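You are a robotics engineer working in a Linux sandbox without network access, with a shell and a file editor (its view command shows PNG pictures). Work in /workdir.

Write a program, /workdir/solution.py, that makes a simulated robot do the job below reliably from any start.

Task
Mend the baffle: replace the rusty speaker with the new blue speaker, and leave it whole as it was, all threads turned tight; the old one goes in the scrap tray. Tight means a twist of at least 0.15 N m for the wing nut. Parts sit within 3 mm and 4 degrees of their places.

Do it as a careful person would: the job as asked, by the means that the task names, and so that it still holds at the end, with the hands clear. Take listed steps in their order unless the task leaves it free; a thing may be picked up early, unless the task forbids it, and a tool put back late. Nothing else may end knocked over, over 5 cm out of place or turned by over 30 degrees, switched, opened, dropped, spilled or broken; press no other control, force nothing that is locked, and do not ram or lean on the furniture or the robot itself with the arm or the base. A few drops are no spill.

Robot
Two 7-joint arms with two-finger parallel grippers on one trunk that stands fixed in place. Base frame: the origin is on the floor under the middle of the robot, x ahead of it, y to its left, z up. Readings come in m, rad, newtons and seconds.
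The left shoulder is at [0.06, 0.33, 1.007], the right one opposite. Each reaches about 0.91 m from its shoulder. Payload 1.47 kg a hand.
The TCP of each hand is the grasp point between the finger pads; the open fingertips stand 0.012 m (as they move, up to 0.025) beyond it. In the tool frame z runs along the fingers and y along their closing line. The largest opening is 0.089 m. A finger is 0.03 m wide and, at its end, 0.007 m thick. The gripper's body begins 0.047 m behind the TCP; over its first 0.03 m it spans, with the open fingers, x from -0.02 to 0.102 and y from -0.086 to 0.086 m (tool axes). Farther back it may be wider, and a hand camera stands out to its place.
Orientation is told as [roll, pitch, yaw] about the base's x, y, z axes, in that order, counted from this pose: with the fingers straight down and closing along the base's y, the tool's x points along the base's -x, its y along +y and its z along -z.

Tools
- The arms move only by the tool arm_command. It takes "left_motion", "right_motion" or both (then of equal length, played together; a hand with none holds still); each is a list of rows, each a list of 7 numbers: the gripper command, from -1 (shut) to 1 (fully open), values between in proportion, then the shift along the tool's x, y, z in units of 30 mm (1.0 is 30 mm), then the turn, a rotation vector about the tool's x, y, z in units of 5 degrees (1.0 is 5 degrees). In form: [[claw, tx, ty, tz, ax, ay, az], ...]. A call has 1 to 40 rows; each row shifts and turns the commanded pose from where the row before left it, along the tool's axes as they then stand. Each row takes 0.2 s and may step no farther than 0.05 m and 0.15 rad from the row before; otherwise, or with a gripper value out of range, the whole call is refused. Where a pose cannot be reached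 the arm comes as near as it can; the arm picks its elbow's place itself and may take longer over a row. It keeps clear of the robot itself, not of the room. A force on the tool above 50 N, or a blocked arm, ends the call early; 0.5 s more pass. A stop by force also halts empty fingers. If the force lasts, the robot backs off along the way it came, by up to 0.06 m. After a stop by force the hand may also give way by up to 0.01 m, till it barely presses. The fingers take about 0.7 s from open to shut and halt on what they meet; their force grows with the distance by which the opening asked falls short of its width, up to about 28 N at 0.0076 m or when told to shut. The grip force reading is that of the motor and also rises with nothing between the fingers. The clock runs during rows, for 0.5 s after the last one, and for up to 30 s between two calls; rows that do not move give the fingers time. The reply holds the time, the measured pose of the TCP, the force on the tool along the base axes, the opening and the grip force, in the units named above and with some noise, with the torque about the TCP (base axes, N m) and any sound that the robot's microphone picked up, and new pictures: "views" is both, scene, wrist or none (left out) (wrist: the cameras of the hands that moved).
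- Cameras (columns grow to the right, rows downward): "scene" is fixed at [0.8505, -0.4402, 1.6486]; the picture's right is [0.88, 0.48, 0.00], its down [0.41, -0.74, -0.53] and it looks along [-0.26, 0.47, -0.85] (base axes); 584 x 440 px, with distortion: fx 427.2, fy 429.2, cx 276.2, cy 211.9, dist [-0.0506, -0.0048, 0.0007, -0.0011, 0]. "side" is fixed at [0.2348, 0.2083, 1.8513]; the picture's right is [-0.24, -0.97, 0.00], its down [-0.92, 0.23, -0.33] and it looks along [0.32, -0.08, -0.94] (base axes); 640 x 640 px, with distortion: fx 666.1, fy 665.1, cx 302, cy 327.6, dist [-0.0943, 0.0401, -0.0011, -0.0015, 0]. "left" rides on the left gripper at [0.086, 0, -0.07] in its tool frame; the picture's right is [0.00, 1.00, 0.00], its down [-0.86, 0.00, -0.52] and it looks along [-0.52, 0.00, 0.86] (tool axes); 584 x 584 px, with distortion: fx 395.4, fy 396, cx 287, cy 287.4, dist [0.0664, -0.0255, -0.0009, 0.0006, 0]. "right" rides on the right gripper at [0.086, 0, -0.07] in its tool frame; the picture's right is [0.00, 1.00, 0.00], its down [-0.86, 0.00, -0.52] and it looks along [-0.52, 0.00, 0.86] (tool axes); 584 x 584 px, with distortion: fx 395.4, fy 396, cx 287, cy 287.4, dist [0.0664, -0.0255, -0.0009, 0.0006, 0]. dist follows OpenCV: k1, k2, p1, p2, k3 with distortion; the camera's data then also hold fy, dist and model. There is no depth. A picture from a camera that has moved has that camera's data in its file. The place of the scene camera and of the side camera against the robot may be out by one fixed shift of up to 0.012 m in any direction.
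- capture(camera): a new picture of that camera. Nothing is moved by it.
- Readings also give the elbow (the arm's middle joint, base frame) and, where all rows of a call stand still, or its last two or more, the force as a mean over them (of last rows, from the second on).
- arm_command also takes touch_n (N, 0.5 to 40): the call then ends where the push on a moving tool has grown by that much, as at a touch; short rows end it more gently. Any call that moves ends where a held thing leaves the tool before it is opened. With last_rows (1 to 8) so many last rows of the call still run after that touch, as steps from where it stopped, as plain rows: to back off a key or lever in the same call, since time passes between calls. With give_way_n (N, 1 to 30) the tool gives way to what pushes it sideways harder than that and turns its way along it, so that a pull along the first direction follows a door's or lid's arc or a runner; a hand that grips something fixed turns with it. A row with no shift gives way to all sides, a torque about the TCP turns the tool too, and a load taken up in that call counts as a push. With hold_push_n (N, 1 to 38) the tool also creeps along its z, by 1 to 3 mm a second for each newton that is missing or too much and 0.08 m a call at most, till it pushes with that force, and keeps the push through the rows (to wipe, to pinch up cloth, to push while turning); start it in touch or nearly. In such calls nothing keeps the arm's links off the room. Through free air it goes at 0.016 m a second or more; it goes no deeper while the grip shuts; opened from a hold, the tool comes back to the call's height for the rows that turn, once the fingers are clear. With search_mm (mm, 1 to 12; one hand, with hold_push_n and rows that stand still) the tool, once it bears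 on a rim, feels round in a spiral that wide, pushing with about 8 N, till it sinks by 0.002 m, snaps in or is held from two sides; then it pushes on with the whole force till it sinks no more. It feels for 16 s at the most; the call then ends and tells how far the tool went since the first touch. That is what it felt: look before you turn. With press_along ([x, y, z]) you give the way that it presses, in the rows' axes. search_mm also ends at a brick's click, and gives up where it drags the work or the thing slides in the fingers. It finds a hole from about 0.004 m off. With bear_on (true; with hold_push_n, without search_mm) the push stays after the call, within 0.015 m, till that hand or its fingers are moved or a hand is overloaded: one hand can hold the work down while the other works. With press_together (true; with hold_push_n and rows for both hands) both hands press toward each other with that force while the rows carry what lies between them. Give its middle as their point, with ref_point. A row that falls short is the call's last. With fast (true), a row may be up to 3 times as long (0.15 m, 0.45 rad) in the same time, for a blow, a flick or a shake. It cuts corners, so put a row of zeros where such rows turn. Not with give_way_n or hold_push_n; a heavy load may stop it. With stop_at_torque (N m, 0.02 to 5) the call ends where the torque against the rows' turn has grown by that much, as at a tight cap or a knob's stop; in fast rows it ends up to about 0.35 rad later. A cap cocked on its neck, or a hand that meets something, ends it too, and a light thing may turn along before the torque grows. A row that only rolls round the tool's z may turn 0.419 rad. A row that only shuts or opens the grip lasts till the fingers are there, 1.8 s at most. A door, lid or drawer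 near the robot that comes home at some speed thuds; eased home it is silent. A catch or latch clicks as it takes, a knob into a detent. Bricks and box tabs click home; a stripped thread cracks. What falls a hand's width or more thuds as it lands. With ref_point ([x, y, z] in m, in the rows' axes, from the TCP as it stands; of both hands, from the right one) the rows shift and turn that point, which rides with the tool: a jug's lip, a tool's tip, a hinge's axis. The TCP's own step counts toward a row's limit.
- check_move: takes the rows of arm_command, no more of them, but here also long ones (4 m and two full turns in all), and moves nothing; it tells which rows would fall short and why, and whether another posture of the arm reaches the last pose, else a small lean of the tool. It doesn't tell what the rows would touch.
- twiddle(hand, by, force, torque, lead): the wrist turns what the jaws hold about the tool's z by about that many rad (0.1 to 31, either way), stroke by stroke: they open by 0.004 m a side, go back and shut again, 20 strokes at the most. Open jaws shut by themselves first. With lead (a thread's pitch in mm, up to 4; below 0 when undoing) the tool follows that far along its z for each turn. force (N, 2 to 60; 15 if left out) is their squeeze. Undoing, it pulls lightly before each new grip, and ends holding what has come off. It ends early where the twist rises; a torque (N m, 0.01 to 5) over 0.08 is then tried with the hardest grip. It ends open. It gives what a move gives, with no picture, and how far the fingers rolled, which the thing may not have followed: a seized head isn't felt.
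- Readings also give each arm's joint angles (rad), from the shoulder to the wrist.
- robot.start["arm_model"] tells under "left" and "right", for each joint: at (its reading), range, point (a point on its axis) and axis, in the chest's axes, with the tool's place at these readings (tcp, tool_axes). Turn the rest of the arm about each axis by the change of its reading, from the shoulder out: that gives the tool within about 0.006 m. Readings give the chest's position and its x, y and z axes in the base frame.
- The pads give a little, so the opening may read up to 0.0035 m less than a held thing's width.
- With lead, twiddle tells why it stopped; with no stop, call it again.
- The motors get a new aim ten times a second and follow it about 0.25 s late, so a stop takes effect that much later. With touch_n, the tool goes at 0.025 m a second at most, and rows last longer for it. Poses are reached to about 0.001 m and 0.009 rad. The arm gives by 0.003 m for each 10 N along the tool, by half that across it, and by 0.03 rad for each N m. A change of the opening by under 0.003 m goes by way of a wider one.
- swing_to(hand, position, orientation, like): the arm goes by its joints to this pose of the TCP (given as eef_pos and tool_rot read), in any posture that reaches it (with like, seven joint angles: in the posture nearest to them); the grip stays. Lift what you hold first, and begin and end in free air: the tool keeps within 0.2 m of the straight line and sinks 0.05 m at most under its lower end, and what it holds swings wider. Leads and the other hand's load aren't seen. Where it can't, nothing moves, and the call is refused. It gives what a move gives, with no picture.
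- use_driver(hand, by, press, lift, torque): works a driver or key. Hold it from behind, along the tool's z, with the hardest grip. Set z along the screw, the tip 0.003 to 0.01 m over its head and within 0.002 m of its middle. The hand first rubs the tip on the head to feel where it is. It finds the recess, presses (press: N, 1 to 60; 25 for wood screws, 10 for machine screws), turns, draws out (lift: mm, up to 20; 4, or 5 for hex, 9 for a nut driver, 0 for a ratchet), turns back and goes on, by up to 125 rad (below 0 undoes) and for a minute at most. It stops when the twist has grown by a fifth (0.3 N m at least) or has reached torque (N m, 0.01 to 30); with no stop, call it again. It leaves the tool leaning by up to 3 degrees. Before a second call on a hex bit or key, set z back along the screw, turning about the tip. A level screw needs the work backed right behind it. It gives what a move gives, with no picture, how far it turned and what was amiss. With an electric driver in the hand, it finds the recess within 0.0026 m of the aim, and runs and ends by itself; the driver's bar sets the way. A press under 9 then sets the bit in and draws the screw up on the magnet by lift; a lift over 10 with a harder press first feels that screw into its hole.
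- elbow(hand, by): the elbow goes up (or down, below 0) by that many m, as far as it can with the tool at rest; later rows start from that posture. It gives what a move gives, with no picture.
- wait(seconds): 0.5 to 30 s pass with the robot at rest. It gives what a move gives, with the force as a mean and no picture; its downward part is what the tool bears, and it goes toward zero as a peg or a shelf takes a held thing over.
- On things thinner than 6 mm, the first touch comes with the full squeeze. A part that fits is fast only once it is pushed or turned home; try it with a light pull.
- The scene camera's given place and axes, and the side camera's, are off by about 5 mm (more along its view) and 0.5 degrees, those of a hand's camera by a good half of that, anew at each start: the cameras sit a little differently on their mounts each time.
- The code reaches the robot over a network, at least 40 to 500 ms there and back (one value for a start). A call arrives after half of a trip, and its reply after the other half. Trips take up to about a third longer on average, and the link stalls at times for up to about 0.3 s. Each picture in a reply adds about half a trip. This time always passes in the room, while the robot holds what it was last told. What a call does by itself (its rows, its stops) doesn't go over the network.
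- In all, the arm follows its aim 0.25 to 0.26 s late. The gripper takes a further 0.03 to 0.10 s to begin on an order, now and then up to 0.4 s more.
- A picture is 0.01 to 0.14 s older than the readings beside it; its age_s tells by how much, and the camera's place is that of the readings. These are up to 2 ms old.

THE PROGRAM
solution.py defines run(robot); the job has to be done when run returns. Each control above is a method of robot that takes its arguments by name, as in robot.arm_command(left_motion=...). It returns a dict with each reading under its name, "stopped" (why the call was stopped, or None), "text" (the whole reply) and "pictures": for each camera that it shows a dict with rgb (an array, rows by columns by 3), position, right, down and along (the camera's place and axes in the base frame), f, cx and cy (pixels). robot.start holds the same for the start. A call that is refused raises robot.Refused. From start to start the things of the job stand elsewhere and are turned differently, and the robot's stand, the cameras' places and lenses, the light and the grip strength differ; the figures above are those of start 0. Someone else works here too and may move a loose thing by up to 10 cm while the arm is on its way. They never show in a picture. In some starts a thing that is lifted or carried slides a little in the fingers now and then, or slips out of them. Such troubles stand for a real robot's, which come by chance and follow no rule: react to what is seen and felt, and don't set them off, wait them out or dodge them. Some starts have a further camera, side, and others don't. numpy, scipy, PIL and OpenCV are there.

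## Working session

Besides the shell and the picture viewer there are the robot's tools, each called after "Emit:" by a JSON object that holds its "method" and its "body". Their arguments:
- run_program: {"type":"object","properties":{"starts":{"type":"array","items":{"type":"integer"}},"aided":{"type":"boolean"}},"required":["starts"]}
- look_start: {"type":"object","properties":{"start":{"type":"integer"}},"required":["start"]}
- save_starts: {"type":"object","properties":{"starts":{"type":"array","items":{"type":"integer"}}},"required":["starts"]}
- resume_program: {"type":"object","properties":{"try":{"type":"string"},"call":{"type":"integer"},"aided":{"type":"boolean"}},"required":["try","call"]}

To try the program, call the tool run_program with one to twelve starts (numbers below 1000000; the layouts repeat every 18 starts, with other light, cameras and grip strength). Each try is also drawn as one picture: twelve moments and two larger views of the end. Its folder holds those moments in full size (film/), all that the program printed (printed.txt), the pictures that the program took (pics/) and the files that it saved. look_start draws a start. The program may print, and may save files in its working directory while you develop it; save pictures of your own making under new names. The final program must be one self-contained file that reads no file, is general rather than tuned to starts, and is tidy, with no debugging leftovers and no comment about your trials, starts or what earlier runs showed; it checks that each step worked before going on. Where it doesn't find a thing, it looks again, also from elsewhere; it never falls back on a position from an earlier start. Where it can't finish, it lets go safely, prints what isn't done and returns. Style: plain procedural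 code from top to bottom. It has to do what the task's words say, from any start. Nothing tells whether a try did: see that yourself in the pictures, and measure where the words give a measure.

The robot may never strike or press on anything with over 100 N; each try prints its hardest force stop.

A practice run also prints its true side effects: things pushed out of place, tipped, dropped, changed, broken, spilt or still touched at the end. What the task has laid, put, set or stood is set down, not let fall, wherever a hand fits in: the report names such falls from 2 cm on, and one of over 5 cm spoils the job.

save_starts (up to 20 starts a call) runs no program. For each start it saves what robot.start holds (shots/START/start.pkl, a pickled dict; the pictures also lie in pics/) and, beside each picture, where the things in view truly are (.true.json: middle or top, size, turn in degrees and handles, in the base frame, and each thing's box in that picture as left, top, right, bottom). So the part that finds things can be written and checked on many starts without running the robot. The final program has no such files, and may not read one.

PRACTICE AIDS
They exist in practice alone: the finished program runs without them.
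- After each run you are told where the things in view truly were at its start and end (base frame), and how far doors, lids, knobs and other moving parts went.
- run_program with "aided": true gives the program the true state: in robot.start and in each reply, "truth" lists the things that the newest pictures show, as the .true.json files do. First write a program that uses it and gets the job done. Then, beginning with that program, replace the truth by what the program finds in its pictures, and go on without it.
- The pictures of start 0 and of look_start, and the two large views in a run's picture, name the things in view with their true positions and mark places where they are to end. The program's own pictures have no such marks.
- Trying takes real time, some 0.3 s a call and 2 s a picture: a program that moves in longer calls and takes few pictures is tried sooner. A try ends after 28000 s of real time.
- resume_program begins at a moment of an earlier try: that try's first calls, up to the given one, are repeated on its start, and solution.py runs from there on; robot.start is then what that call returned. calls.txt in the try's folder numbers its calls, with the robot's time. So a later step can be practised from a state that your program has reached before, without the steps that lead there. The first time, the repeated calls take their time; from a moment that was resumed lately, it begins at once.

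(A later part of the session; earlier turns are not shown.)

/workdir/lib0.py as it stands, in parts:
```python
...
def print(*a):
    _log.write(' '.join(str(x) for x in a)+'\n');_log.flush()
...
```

View /tmp/m.png

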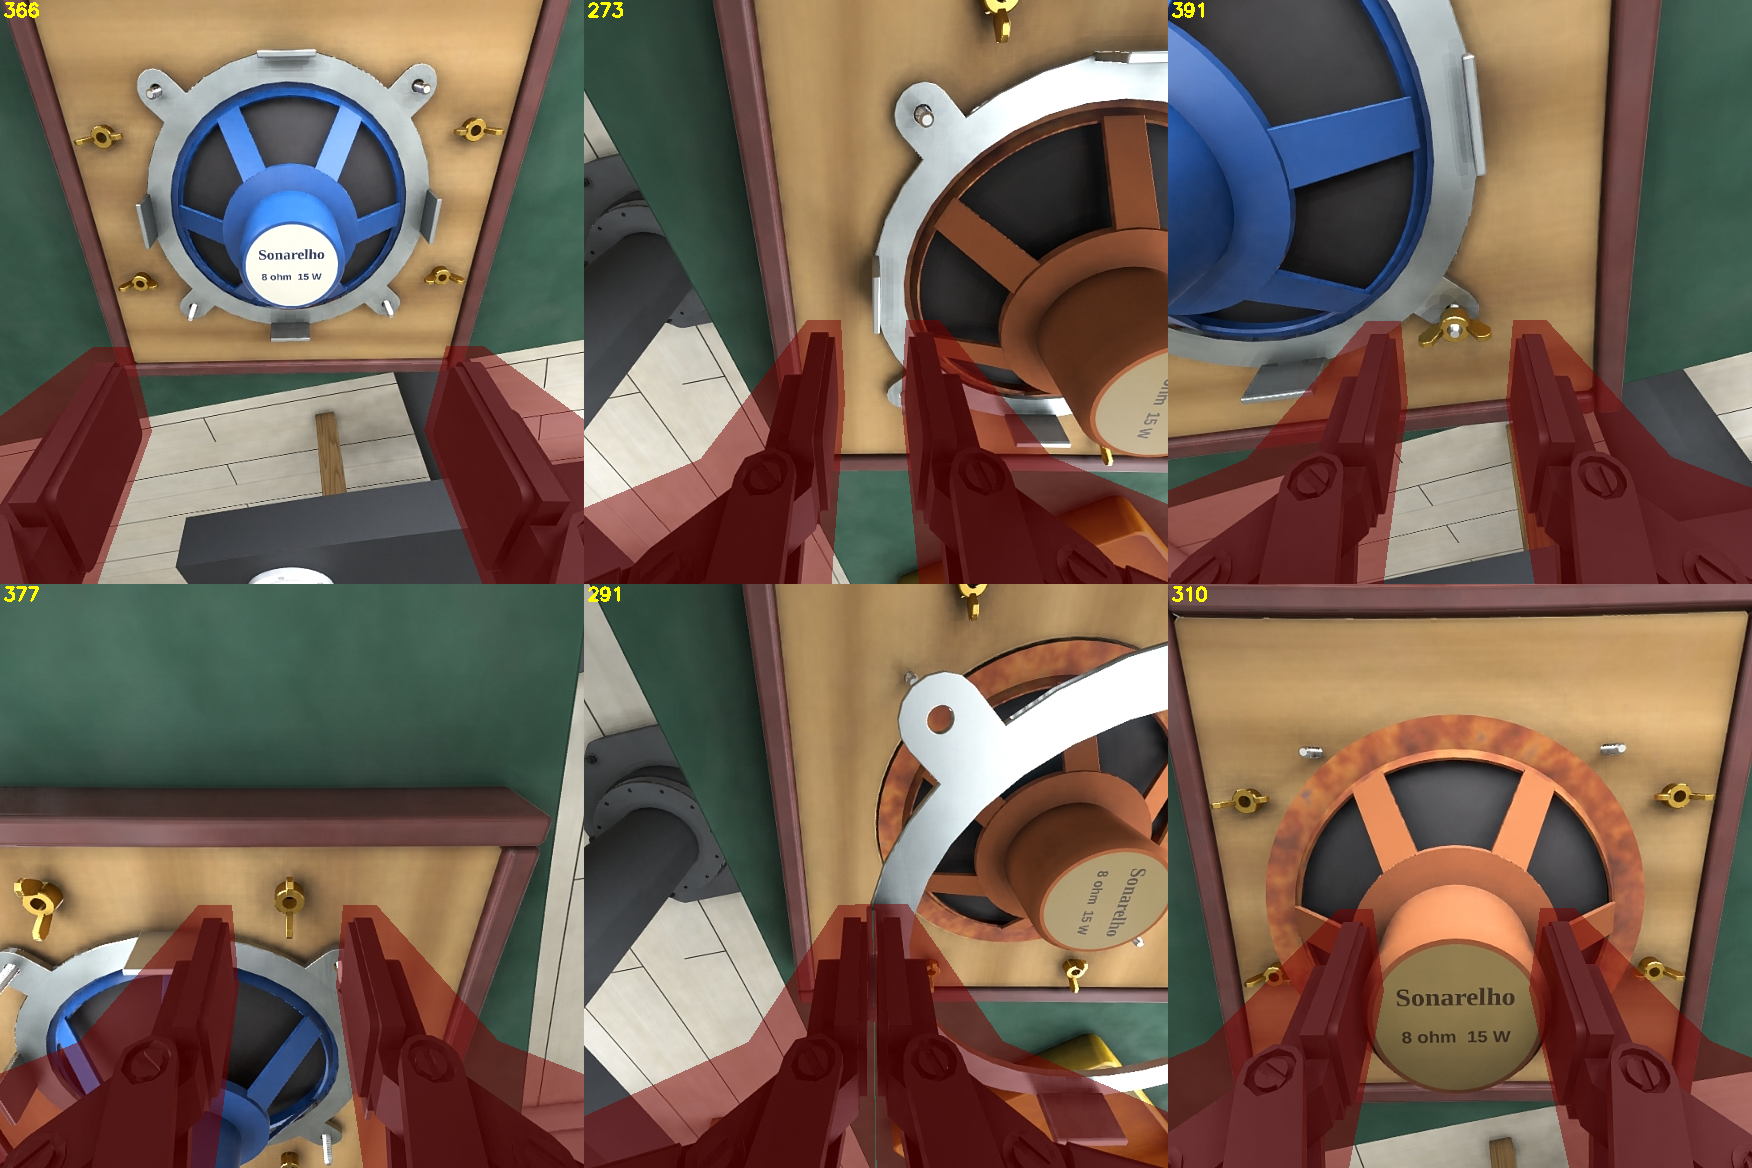

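```bash
cd /workdir; cat > lint.py <<'E'
import ast,sys,builtins,symtable
src=open(sys.argv[1] if len(sys.argv)>1 else 'solution.py').read()
top=symtable.symtable(src,'s','exec')
defined={s.get_name() for s in top.get_symbols() if s.is_assigned() or s.is_imported() or s.is_namespace()}
used=set()
def walk(t):
    for s in t.get_symbols():
        if s.is_referenced() and (s.is_global() or t is top):
            used.add(s.get_name())
            if s.get_name() not in defined and not hasattr(builtins,s.get_name()): print('undefined',s.get_name(),'in',t.get_name())
        if t is not top and s.is_local() and not s.is_referenced() and not s.get_name().startswith(('_','.')) and not any(s.get_name() in [x.get_name() for x in c.get_symbols()] for c in t.get_children()): print('unused local',s.get_name(),'in',t.get_name())
        if t is not top and s.is_local() and s.get_name() in defined: print('shadows',s.get_name(),'in',t.get_name())
    for c in t.get_children(): walk(c)
walk(top)
print('unused',defined-used-{'run'})
print('long lines',[i+1 for i,l in enumerate(src.splitlines()) if len(l)>132 and '#DEV' not in l])
E
python lint.py
```

```text
unused local near in true
unused local side in make_view
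shadows z in make_view
shadows x in make_view
shadows y in make_view
shadows x in project
shadows y in project
shadows z in from_above
shadows x in from_above
shadows y in from_above
shadows x in search
shadows y in search
shadows z in search
shadows seen in search
shadows x in lambda
shadows y in lambda
shadows x in lambda
shadows y in lambda
shadows x in lug_patches
shadows y in lug_patches
unused local turns in four_times
shadows shift in trace
unused local name in fit
unused local pose in misfit
unused local radius in cylinder
unused local low in cylinder
unused local high in cylinder
shadows z in cylinder
shadows seen in nut_overlap
shadows outline in nut_overlap
unused local nut in overlap
unused local step in climb
shadows z in brass_spots
shadows seen in brass_spots
shadows on_board in likely_poses
shadows y in places_to_try
shadows x in working_place
shadows y in working_place
shadows spot in nut_at
shadows x in free_place
shadows y in free_place
unused {'TURN_LIMIT'}
long lines []
```

Emit:
{"method": "run_program", "body": {"starts": [2,4,5,6,7,8,9,11,12,13,14,15], "aided": true}}

```text
start 2: the program ran to its end; ended at 2057 s after 1105 calls; force stops 0; side effects: none; picture: runs/010_start2/film.png
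truly, at the start (base frame, m): baffle board middle [0.657, 0.214, 0.764], turned -85.0 degrees; blue speaker middle [0.662, 0.525, 0.78], turned -24.0 degrees; clamp ring middle [0.657, 0.214, 0.783], turned -85.0 degrees; wing nut middle [0.732, 0.151, 0.782], turned -85.0 degrees; wing nut middle [0.721, 0.289, 0.782], turned -85.0 degrees; wing nut middle [0.583, 0.277, 0.782], turned -85.0 degrees; wing nut middle [0.594, 0.139, 0.782], turned -85.0 degrees; rusty speaker middle [0.657, 0.214, 0.804], turned -85.0 degrees; scrap top [0.612, -0.152, 0.744], turned -79.0 degrees; scrap tray middle [0.612, -0.152, 0.755], turned -79.0 degrees
truly, at the end (base frame, m): baffle board middle [0.654, 0.215, 0.764], turned -85.0 degrees; blue speaker middle [0.655, 0.215, 0.804], turned -86.0 degrees; clamp ring middle [0.654, 0.215, 0.783], turned -85.0 degrees; wing nut middle [0.728, 0.152, 0.782], turned 27.0 degrees; wing nut middle [0.717, 0.29, 0.782], turned 24.0 degrees; wing nut middle [0.579, 0.278, 0.782], turned -29.0 degrees; wing nut middle [0.59, 0.14, 0.782], turned -10.0 degrees; rusty speaker middle [0.613, -0.152, 0.784], turned -115.0 degrees; scrap top [0.612, -0.152, 0.744], turned -79.0 degrees
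Setback: the blue speaker is nowhere to be seen
Setback: the blue speaker is nowhere to be seen
Setback: the blue speaker is nowhere to be seen
Setback: the blue speaker is nowhere to be seen
Setback: the blue speaker is nowhere to be seen
Setback: the blue speaker is nowhere to be seen
Setback: the blue speaker is nowhere to be seen
Not done: see that all parts sit right

start 4: the program ran to its end; ended at 1808 s after 908 calls; force stops 0; side effects: none; picture: runs/010_start4/film.png
truly, at the start (base frame, m): baffle board middle [0.638, 0.089, 0.764], turned -82.0 degrees; blue speaker middle [0.679, 0.391, 0.78], turned -85.0 degrees; clamp ring middle [0.638, 0.089, 0.783], turned -82.0 degrees; wing nut middle [0.716, 0.03, 0.782], turned -82.0 degrees; wing nut middle [0.698, 0.167, 0.782], turned -82.0 degrees; wing nut middle [0.561, 0.149, 0.782], turned -82.0 degrees; wing nut middle [0.579, 0.012, 0.782], turned -82.0 degrees; rusty speaker middle [0.638, 0.089, 0.804], turned -82.0 degrees; scrap top [0.625, -0.247, 0.744], turned -83.0 degrees; scrap tray middle [0.625, -0.247, 0.755], turned -83.0 degrees
truly, at the end (base frame, m): baffle board middle [0.635, 0.089, 0.764], turned -83.0 degrees; blue speaker middle [0.636, 0.089, 0.804], turned -83.0 degrees; clamp ring middle [0.636, 0.089, 0.783], turned -84.0 degrees; wing nut middle [0.712, 0.028, 0.782], turned 21.0 degrees; wing nut middle [0.696, 0.166, 0.782], turned 21.0 degrees; wing nut middle [0.559, 0.15, 0.782], turned -23.0 degrees; wing nut middle [0.574, 0.012, 0.782], turned -21.0 degrees; rusty speaker middle [0.626, -0.246, 0.784], turned -113.0 degrees; scrap top [0.625, -0.247, 0.744], turned -83.0 degrees
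Not done: put the board back; see that all parts sit right

start 5: the program ran to its end; ended at 2030 s after 1146 calls; force stops 0; side effects: none; picture: runs/010_start5/film.png
truly, at the start (base frame, m): baffle board middle [0.587, 0.008, 0.764], turned -87.0 degrees; blue speaker middle [0.563, 0.366, 0.78], turned 26.0 degrees; clamp ring middle [0.587, 0.008, 0.783], turned -87.0 degrees; wing nut middle [0.66, -0.057, 0.782], turned -87.0 degrees; wing nut middle [0.652, 0.081, 0.782], turned -87.0 degrees; wing nut middle [0.514, 0.073, 0.782], turned -87.0 degrees; wing nut middle [0.522, -0.065, 0.782], turned -87.0 degrees; rusty speaker middle [0.587, 0.008, 0.804], turned -87.0 degrees; scrap top [0.523, -0.324, 0.744], turned -94.0 degrees; scrap tray middle [0.523, -0.324, 0.755], turned -94.0 degrees
truly, at the end (base frame, m): baffle board middle [0.587, 0.008, 0.764], turned -87.0 degrees; blue speaker middle [0.588, 0.008, 0.804], turned -87.0 degrees; clamp ring middle [0.587, 0.008, 0.783], turned -87.0 degrees; wing nut middle [0.66, -0.057, 0.782], turned 23.0 degrees; wing nut middle [0.652, 0.081, 0.782], turned 21.0 degrees; wing nut middle [0.514, 0.074, 0.782], turned -28.0 degrees; wing nut middle [0.522, -0.065, 0.782], turned -26.0 degrees; rusty speaker middle [0.524, -0.324, 0.784], turned -122.0 degrees; scrap tray middle [0.523, -0.324, 0.755], turned -94.0 degrees
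Setback: the ring is not in the fingers
Setback: the blue speaker is nowhere to be seen
Setback: the blue speaker is nowhere to be seen
Setback: the blue speaker is nowhere to be seen
Setback: the blue speaker is nowhere to be seen
Setback: the blue speaker is nowhere to be seen
Setback: the blue speaker is nowhere to be seen
Setback: the blue speaker is nowhere to be seen
Not done: see that all parts sit right

start 6: the program ran to its end; ended at 1918 s after 908 calls; force stops 0; side effects: none; picture: runs/010_start6/film.png
truly, at the start (base frame, m): baffle board middle [0.706, 0.104, 0.764], turned -93.0 degrees; blue speaker middle [0.704, 0.474, 0.78], turned -157.0 degrees; clamp ring middle [0.706, 0.104, 0.783], turned -93.0 degrees; wing nut middle [0.772, 0.031, 0.782], turned -93.0 degrees; wing nut middle [0.779, 0.17, 0.782], turned -93.0 degrees; wing nut middle [0.64, 0.177, 0.782], turned -93.0 degrees; wing nut middle [0.633, 0.038, 0.782], turned -93.0 degrees; rusty speaker middle [0.706, 0.104, 0.804], turned -93.0 degrees; scrap top [0.671, -0.234, 0.744], turned -88.0 degrees; scrap tray middle [0.671, -0.234, 0.755], turned -88.0 degrees
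truly, at the end (base frame, m): baffle board middle [0.696, 0.102, 0.764], turned -93.0 degrees; blue speaker middle [0.697, 0.102, 0.804], turned -93.0 degrees; clamp ring middle [0.696, 0.102, 0.783], turned -94.0 degrees; wing nut middle [0.762, 0.029, 0.782], turned 18.0 degrees; wing nut middle [0.769, 0.167, 0.782], turned 17.0 degrees; wing nut middle [0.631, 0.175, 0.782], turned -35.0 degrees; wing nut middle [0.623, 0.036, 0.782], turned -28.0 degrees; rusty speaker middle [0.671, -0.234, 0.784], turned -124.0 degrees; scrap top [0.671, -0.234, 0.744], turned -88.0 degrees
Not done: put the board back; see that all parts sit right

start 7: the program ran to its end; ended at 1900 s after 1021 calls; force stops 0; side effects: none; picture: runs/010_start7/film.png
truly, at the start (base frame, m): baffle board middle [0.54, 0.155, 0.764], turned -107.0 degrees; blue speaker middle [0.617, 0.512, 0.78], turned 148.0 degrees; clamp ring middle [0.54, 0.155, 0.783], turned -107.0 degrees; wing nut middle [0.586, 0.068, 0.782], turned -107.0 degrees; wing nut middle [0.626, 0.2, 0.782], turned -107.0 degrees; wing nut middle [0.494, 0.241, 0.782], turned -107.0 degrees; wing nut middle [0.453, 0.109, 0.782], turned -107.0 degrees; rusty speaker middle [0.54, 0.155, 0.804], turned -107.0 degrees; scrap top [0.491, -0.189, 0.744], turned -81.0 degrees; scrap tray middle [0.491, -0.189, 0.755], turned -81.0 degrees; leaflet middle [0.827, 0.155, 0.873], turned -89.0 degrees
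truly, at the end (base frame, m): baffle board middle [0.538, 0.155, 0.764], turned -107.0 degrees; blue speaker middle [0.539, 0.155, 0.804], turned -107.0 degrees; clamp ring middle [0.538, 0.155, 0.783], turned -107.0 degrees; wing nut middle [0.584, 0.068, 0.782], turned 8.0 degrees; wing nut middle [0.625, 0.2, 0.782], turned 178.0 degrees; wing nut middle [0.493, 0.241, 0.782], turned 127.0 degrees; wing nut middle [0.452, 0.109, 0.782], turned -26.0 degrees; rusty speaker middle [0.49, -0.189, 0.784], turned -138.0 degrees; scrap tray middle [0.491, -0.189, 0.755], turned -81.0 degrees
Setback: the blue speaker is nowhere to be seen
Setback: the blue speaker is nowhere to be seen
Setback: the blue speaker is nowhere to be seen
Setback: the blue speaker is nowhere to be seen
Setback: the blue speaker is nowhere to be seen
Setback: the blue speaker is nowhere to be seen
Not done: see that all parts sit right

start 8: the program ran to its end; ended at 1096 s after 481 calls; force stops 0; side effects: none; picture: runs/010_start8/film.png
truly, at the start (base frame, m): baffle board middle [0.685, 0.272, 0.764], turned -105.0 degrees; blue speaker middle [0.676, 0.601, 0.78], turned -82.0 degrees; clamp ring middle [0.685, 0.272, 0.783], turned -105.0 degrees; wing nut middle [0.734, 0.187, 0.782], turned -105.0 degrees; wing nut middle [0.769, 0.321, 0.782], turned -105.0 degrees; wing nut middle [0.635, 0.357, 0.782], turned -105.0 degrees; wing nut middle [0.6, 0.223, 0.782], turned -105.0 degrees; rusty speaker middle [0.685, 0.272, 0.804], turned -105.0 degrees; scrap top [0.688, -0.127, 0.744], turned -88.0 degrees; scrap tray middle [0.688, -0.127, 0.755], turned -88.0 degrees
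truly, at the end (base frame, m): baffle board middle [0.658, 0.271, 0.764], turned -105.0 degrees; blue speaker middle [0.676, 0.601, 0.78], turned -82.0 degrees; clamp ring middle [0.659, 0.271, 0.783], turned -105.0 degrees; wing nut middle [0.677, 0.158, 0.777], turned -104.0 degrees; wing nut middle [0.731, 0.359, 0.777], turned -103.0 degrees; wing nut middle [0.64, 0.383, 0.777], turned -103.0 degrees; wing nut middle [0.587, 0.181, 0.777], turned -105.0 degrees; rusty speaker middle [0.659, 0.271, 0.805], turned -105.0 degrees; scrap top [0.688, -0.127, 0.744], turned -88.0 degrees
Setback: the ring does not reach the table
Setback: the ring does not reach the table
Setback: the ring does not reach the table
Setback: the ring does not reach the table
Setback: the ring does not reach the table
Setback: the ring does not reach the table
Setback: the ring does not reach the table
Not done: take the ring off; scrap the rusty speaker; fit the blue speaker; put the ring on; put the wing nuts on; tighten the wing nuts; put the board back; see that all parts sit right

start 9: the program ran to its end; ended at 1664 s after 897 calls; force stops 0; side effects: none; picture: runs/010_start9/film.png
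truly, at the start (base frame, m): baffle board middle [0.626, 0.154, 0.764], turned -92.0 degrees; blue speaker middle [0.701, 0.422, 0.78], turned 168.0 degrees; clamp ring middle [0.626, 0.154, 0.783], turned -92.0 degrees; wing nut middle [0.693, 0.083, 0.782], turned -92.0 degrees; wing nut middle [0.697, 0.222, 0.782], turned -92.0 degrees; wing nut middle [0.558, 0.226, 0.782], turned -92.0 degrees; wing nut middle [0.554, 0.087, 0.782], turned -92.0 degrees; rusty speaker middle [0.626, 0.154, 0.804], turned -92.0 degrees; scrap top [0.671, -0.145, 0.744], turned -93.0 degrees; scrap tray middle [0.671, -0.145, 0.755], turned -93.0 degrees
truly, at the end (base frame, m): baffle board middle [0.624, 0.156, 0.764], turned -92.0 degrees; blue speaker middle [0.625, 0.155, 0.804], turned -92.0 degrees; clamp ring middle [0.625, 0.156, 0.783], turned -92.0 degrees; wing nut middle [0.691, 0.084, 0.782], turned 2.0 degrees; wing nut middle [0.695, 0.223, 0.782], turned 22.0 degrees; wing nut middle [0.557, 0.227, 0.782], turned -23.0 degrees; wing nut middle [0.553, 0.088, 0.782], turned -35.0 degrees; rusty speaker middle [0.671, -0.146, 0.784], turned -116.0 degrees; scrap top [0.671, -0.145, 0.744], turned -93.0 degrees
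Setback: the ring is not in the fingers
Not done: put the board back; see that all parts sit right

start 11: the program ran to its end; ended at 1685 s after 915 calls; force stops 0; side effects: none; picture: runs/010_start11/film.png
truly, at the start (base frame, m): baffle board middle [0.615, 0.06, 0.764], turned -84.0 degrees; blue speaker middle [0.61, 0.331, 0.78], turned 94.0 degrees; clamp ring middle [0.615, 0.06, 0.783], turned -84.0 degrees; wing nut middle [0.692, -0.002, 0.782], turned -84.0 degrees; wing nut middle [0.677, 0.136, 0.782], turned -84.0 degrees; wing nut middle [0.539, 0.121, 0.782], turned -84.0 degrees; wing nut middle [0.554, -0.016, 0.782], turned -84.0 degrees; rusty speaker middle [0.615, 0.06, 0.804], turned -84.0 degrees; scrap top [0.606, -0.273, 0.744], turned -75.0 degrees; scrap tray middle [0.606, -0.273, 0.755], turned -75.0 degrees
truly, at the end (base frame, m): baffle board middle [0.614, 0.061, 0.764], turned -85.0 degrees; blue speaker middle [0.613, 0.061, 0.804], turned -85.0 degrees; clamp ring middle [0.614, 0.061, 0.783], turned -85.0 degrees; wing nut middle [0.689, -0.002, 0.782], turned 22.0 degrees; wing nut middle [0.677, 0.136, 0.782], turned 3.0 degrees; wing nut middle [0.539, 0.124, 0.782], turned -27.0 degrees; wing nut middle [0.551, -0.014, 0.782], turned -16.0 degrees; rusty speaker middle [0.607, -0.272, 0.784], turned -116.0 degrees; scrap top [0.606, -0.273, 0.744], turned -75.0 degrees; scrap tray middle [0.606, -0.273, 0.755], turned -75.0 degrees
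Not done: put the board back; see that all parts sit right

start 12: the program ran to its end; ended at 2000 s after 924 calls; force stops 0; side effects: none; picture: runs/010_start12/film.png
truly, at the start (base frame, m): baffle board middle [0.643, 0.056, 0.764], turned -75.0 degrees; blue speaker middle [0.69, 0.359, 0.78], turned -169.0 degrees; clamp ring middle [0.643, 0.056, 0.783], turned -75.0 degrees; wing nut middle [0.728, 0.007, 0.782], turned -75.0 degrees; wing nut middle [0.692, 0.141, 0.782], turned -75.0 degrees; wing nut middle [0.558, 0.105, 0.782], turned -75.0 degrees; wing nut middle [0.594, -0.029, 0.782], turned -75.0 degrees; rusty speaker middle [0.643, 0.056, 0.804], turned -75.0 degrees; scrap top [0.636, -0.276, 0.744], turned -71.0 degrees; scrap tray middle [0.636, -0.276, 0.755], turned -71.0 degrees
truly, at the end (base frame, m): baffle board middle [0.639, 0.061, 0.764], turned -73.0 degrees; blue speaker middle [0.639, 0.06, 0.804], turned -72.0 degrees; clamp ring middle [0.639, 0.061, 0.783], turned -73.0 degrees; wing nut middle [0.725, 0.016, 0.782], turned 27.0 degrees; wing nut middle [0.684, 0.148, 0.782], turned 49.0 degrees; wing nut middle [0.552, 0.107, 0.782], turned -14.0 degrees; wing nut middle [0.593, -0.025, 0.782], turned -17.0 degrees; rusty speaker middle [0.635, -0.274, 0.784], turned -105.0 degrees; scrap top [0.636, -0.276, 0.744], turned -71.0 degrees; scrap tray middle [0.636, -0.276, 0.755], turned -71.0 degrees
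Setback: the blue speaker is no longer where it was
Not done: put the board back; see that all parts sit right

start 13: the program ran to its end; ended at 1627 s after 877 calls; force stops 0; side effects: none; picture: runs/010_start13/film.png
truly, at the start (base frame, m): baffle board middle [0.526, 0.119, 0.764], turned -88.0 degrees; blue speaker middle [0.498, 0.387, 0.78], turned -24.0 degrees; clamp ring middle [0.526, 0.119, 0.783], turned -88.0 degrees; wing nut middle [0.597, 0.052, 0.782], turned -88.0 degrees; wing nut middle [0.593, 0.19, 0.782], turned -88.0 degrees; wing nut middle [0.455, 0.186, 0.782], turned -88.0 degrees; wing nut middle [0.459, 0.048, 0.782], turned -88.0 degrees; rusty speaker middle [0.526, 0.119, 0.804], turned -88.0 degrees; scrap top [0.606, -0.193, 0.744], turned -108.0 degrees; leaflet middle [0.815, 0.266, 0.873], turned -90.0 degrees; scrap tray middle [0.606, -0.193, 0.755], turned -108.0 degrees
truly, at the end (base frame, m): baffle board middle [0.523, 0.12, 0.764], turned -89.0 degrees; blue speaker middle [0.524, 0.12, 0.804], turned -89.0 degrees; clamp ring middle [0.524, 0.12, 0.783], turned -89.0 degrees; wing nut middle [0.594, 0.052, 0.782], turned 3.0 degrees; wing nut middle [0.591, 0.191, 0.782], turned 5.0 degrees; wing nut middle [0.452, 0.187, 0.782], turned -25.0 degrees; wing nut middle [0.456, 0.049, 0.782], turned -18.0 degrees; rusty speaker middle [0.607, -0.193, 0.784], turned -108.0 degrees; scrap top [0.606, -0.193, 0.744], turned -108.0 degrees
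Not done: see that all parts sit right

start 14: the program ran to its end; ended at 1855 s after 872 calls; force stops 0; side effects: none; picture: runs/010_start14/film.png
truly, at the start (base frame, m): baffle board middle [0.568, 0.23, 0.764], turned -96.0 degrees; blue speaker middle [0.563, 0.518, 0.78], turned -113.0 degrees; clamp ring middle [0.568, 0.23, 0.783], turned -96.0 degrees; wing nut middle [0.629, 0.153, 0.782], turned -96.0 degrees; wing nut middle [0.644, 0.291, 0.782], turned -96.0 degrees; wing nut middle [0.507, 0.307, 0.782], turned -96.0 degrees; wing nut middle [0.491, 0.169, 0.782], turned -96.0 degrees; rusty speaker middle [0.568, 0.23, 0.804], turned -96.0 degrees; scrap top [0.581, -0.095, 0.744], turned -69.0 degrees; scrap tray middle [0.581, -0.095, 0.755], turned -69.0 degrees
truly, at the end (base frame, m): baffle board middle [0.567, 0.229, 0.764], turned -96.0 degrees; blue speaker middle [0.568, 0.23, 0.804], turned -96.0 degrees; clamp ring middle [0.567, 0.229, 0.783], turned -97.0 degrees; wing nut middle [0.628, 0.153, 0.782], turned 3.0 degrees; wing nut middle [0.643, 0.291, 0.782], turned -161.0 degrees; wing nut middle [0.505, 0.306, 0.782], turned 154.0 degrees; wing nut middle [0.49, 0.168, 0.782], turned -30.0 degrees; rusty speaker middle [0.584, -0.095, 0.784], turned -124.0 degrees; scrap top [0.581, -0.095, 0.744], turned -69.0 degrees
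Not done: put the board back; see that all parts sit right

start 15: the program ran to its end; ended at 1863 s after 901 calls; force stops 0; side effects: none; picture: runs/010_start15/film.png
truly, at the start (base frame, m): baffle board middle [0.723, 0.125, 0.764], turned -108.0 degrees; blue speaker middle [0.761, 0.414, 0.78], turned -173.0 degrees; clamp ring middle [0.723, 0.125, 0.783], turned -108.0 degrees; wing nut middle [0.769, 0.038, 0.782], turned -108.0 degrees; wing nut middle [0.81, 0.17, 0.782], turned -108.0 degrees; wing nut middle [0.678, 0.212, 0.782], turned -108.0 degrees; wing nut middle [0.636, 0.08, 0.782], turned -108.0 degrees; rusty speaker middle [0.723, 0.125, 0.804], turned -108.0 degrees; scrap top [0.762, -0.222, 0.744], turned -93.0 degrees; scrap tray middle [0.762, -0.222, 0.755], turned -93.0 degrees
truly, at the end (base frame, m): baffle board middle [0.717, 0.128, 0.764], turned -108.0 degrees; blue speaker middle [0.717, 0.129, 0.804], turned -107.0 degrees; clamp ring middle [0.717, 0.128, 0.783], turned -108.0 degrees; wing nut middle [0.762, 0.041, 0.782], turned 9.0 degrees; wing nut middle [0.803, 0.173, 0.782], turned 171.0 degrees; wing nut middle [0.671, 0.215, 0.782], turned 133.0 degrees; wing nut middle [0.63, 0.083, 0.782], turned -26.0 degrees; rusty speaker middle [0.762, -0.222, 0.784], turned -137.0 degrees; scrap top [0.762, -0.222, 0.744], turned -93.0 degrees
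Not done: put the board back; see that all parts sit right
```

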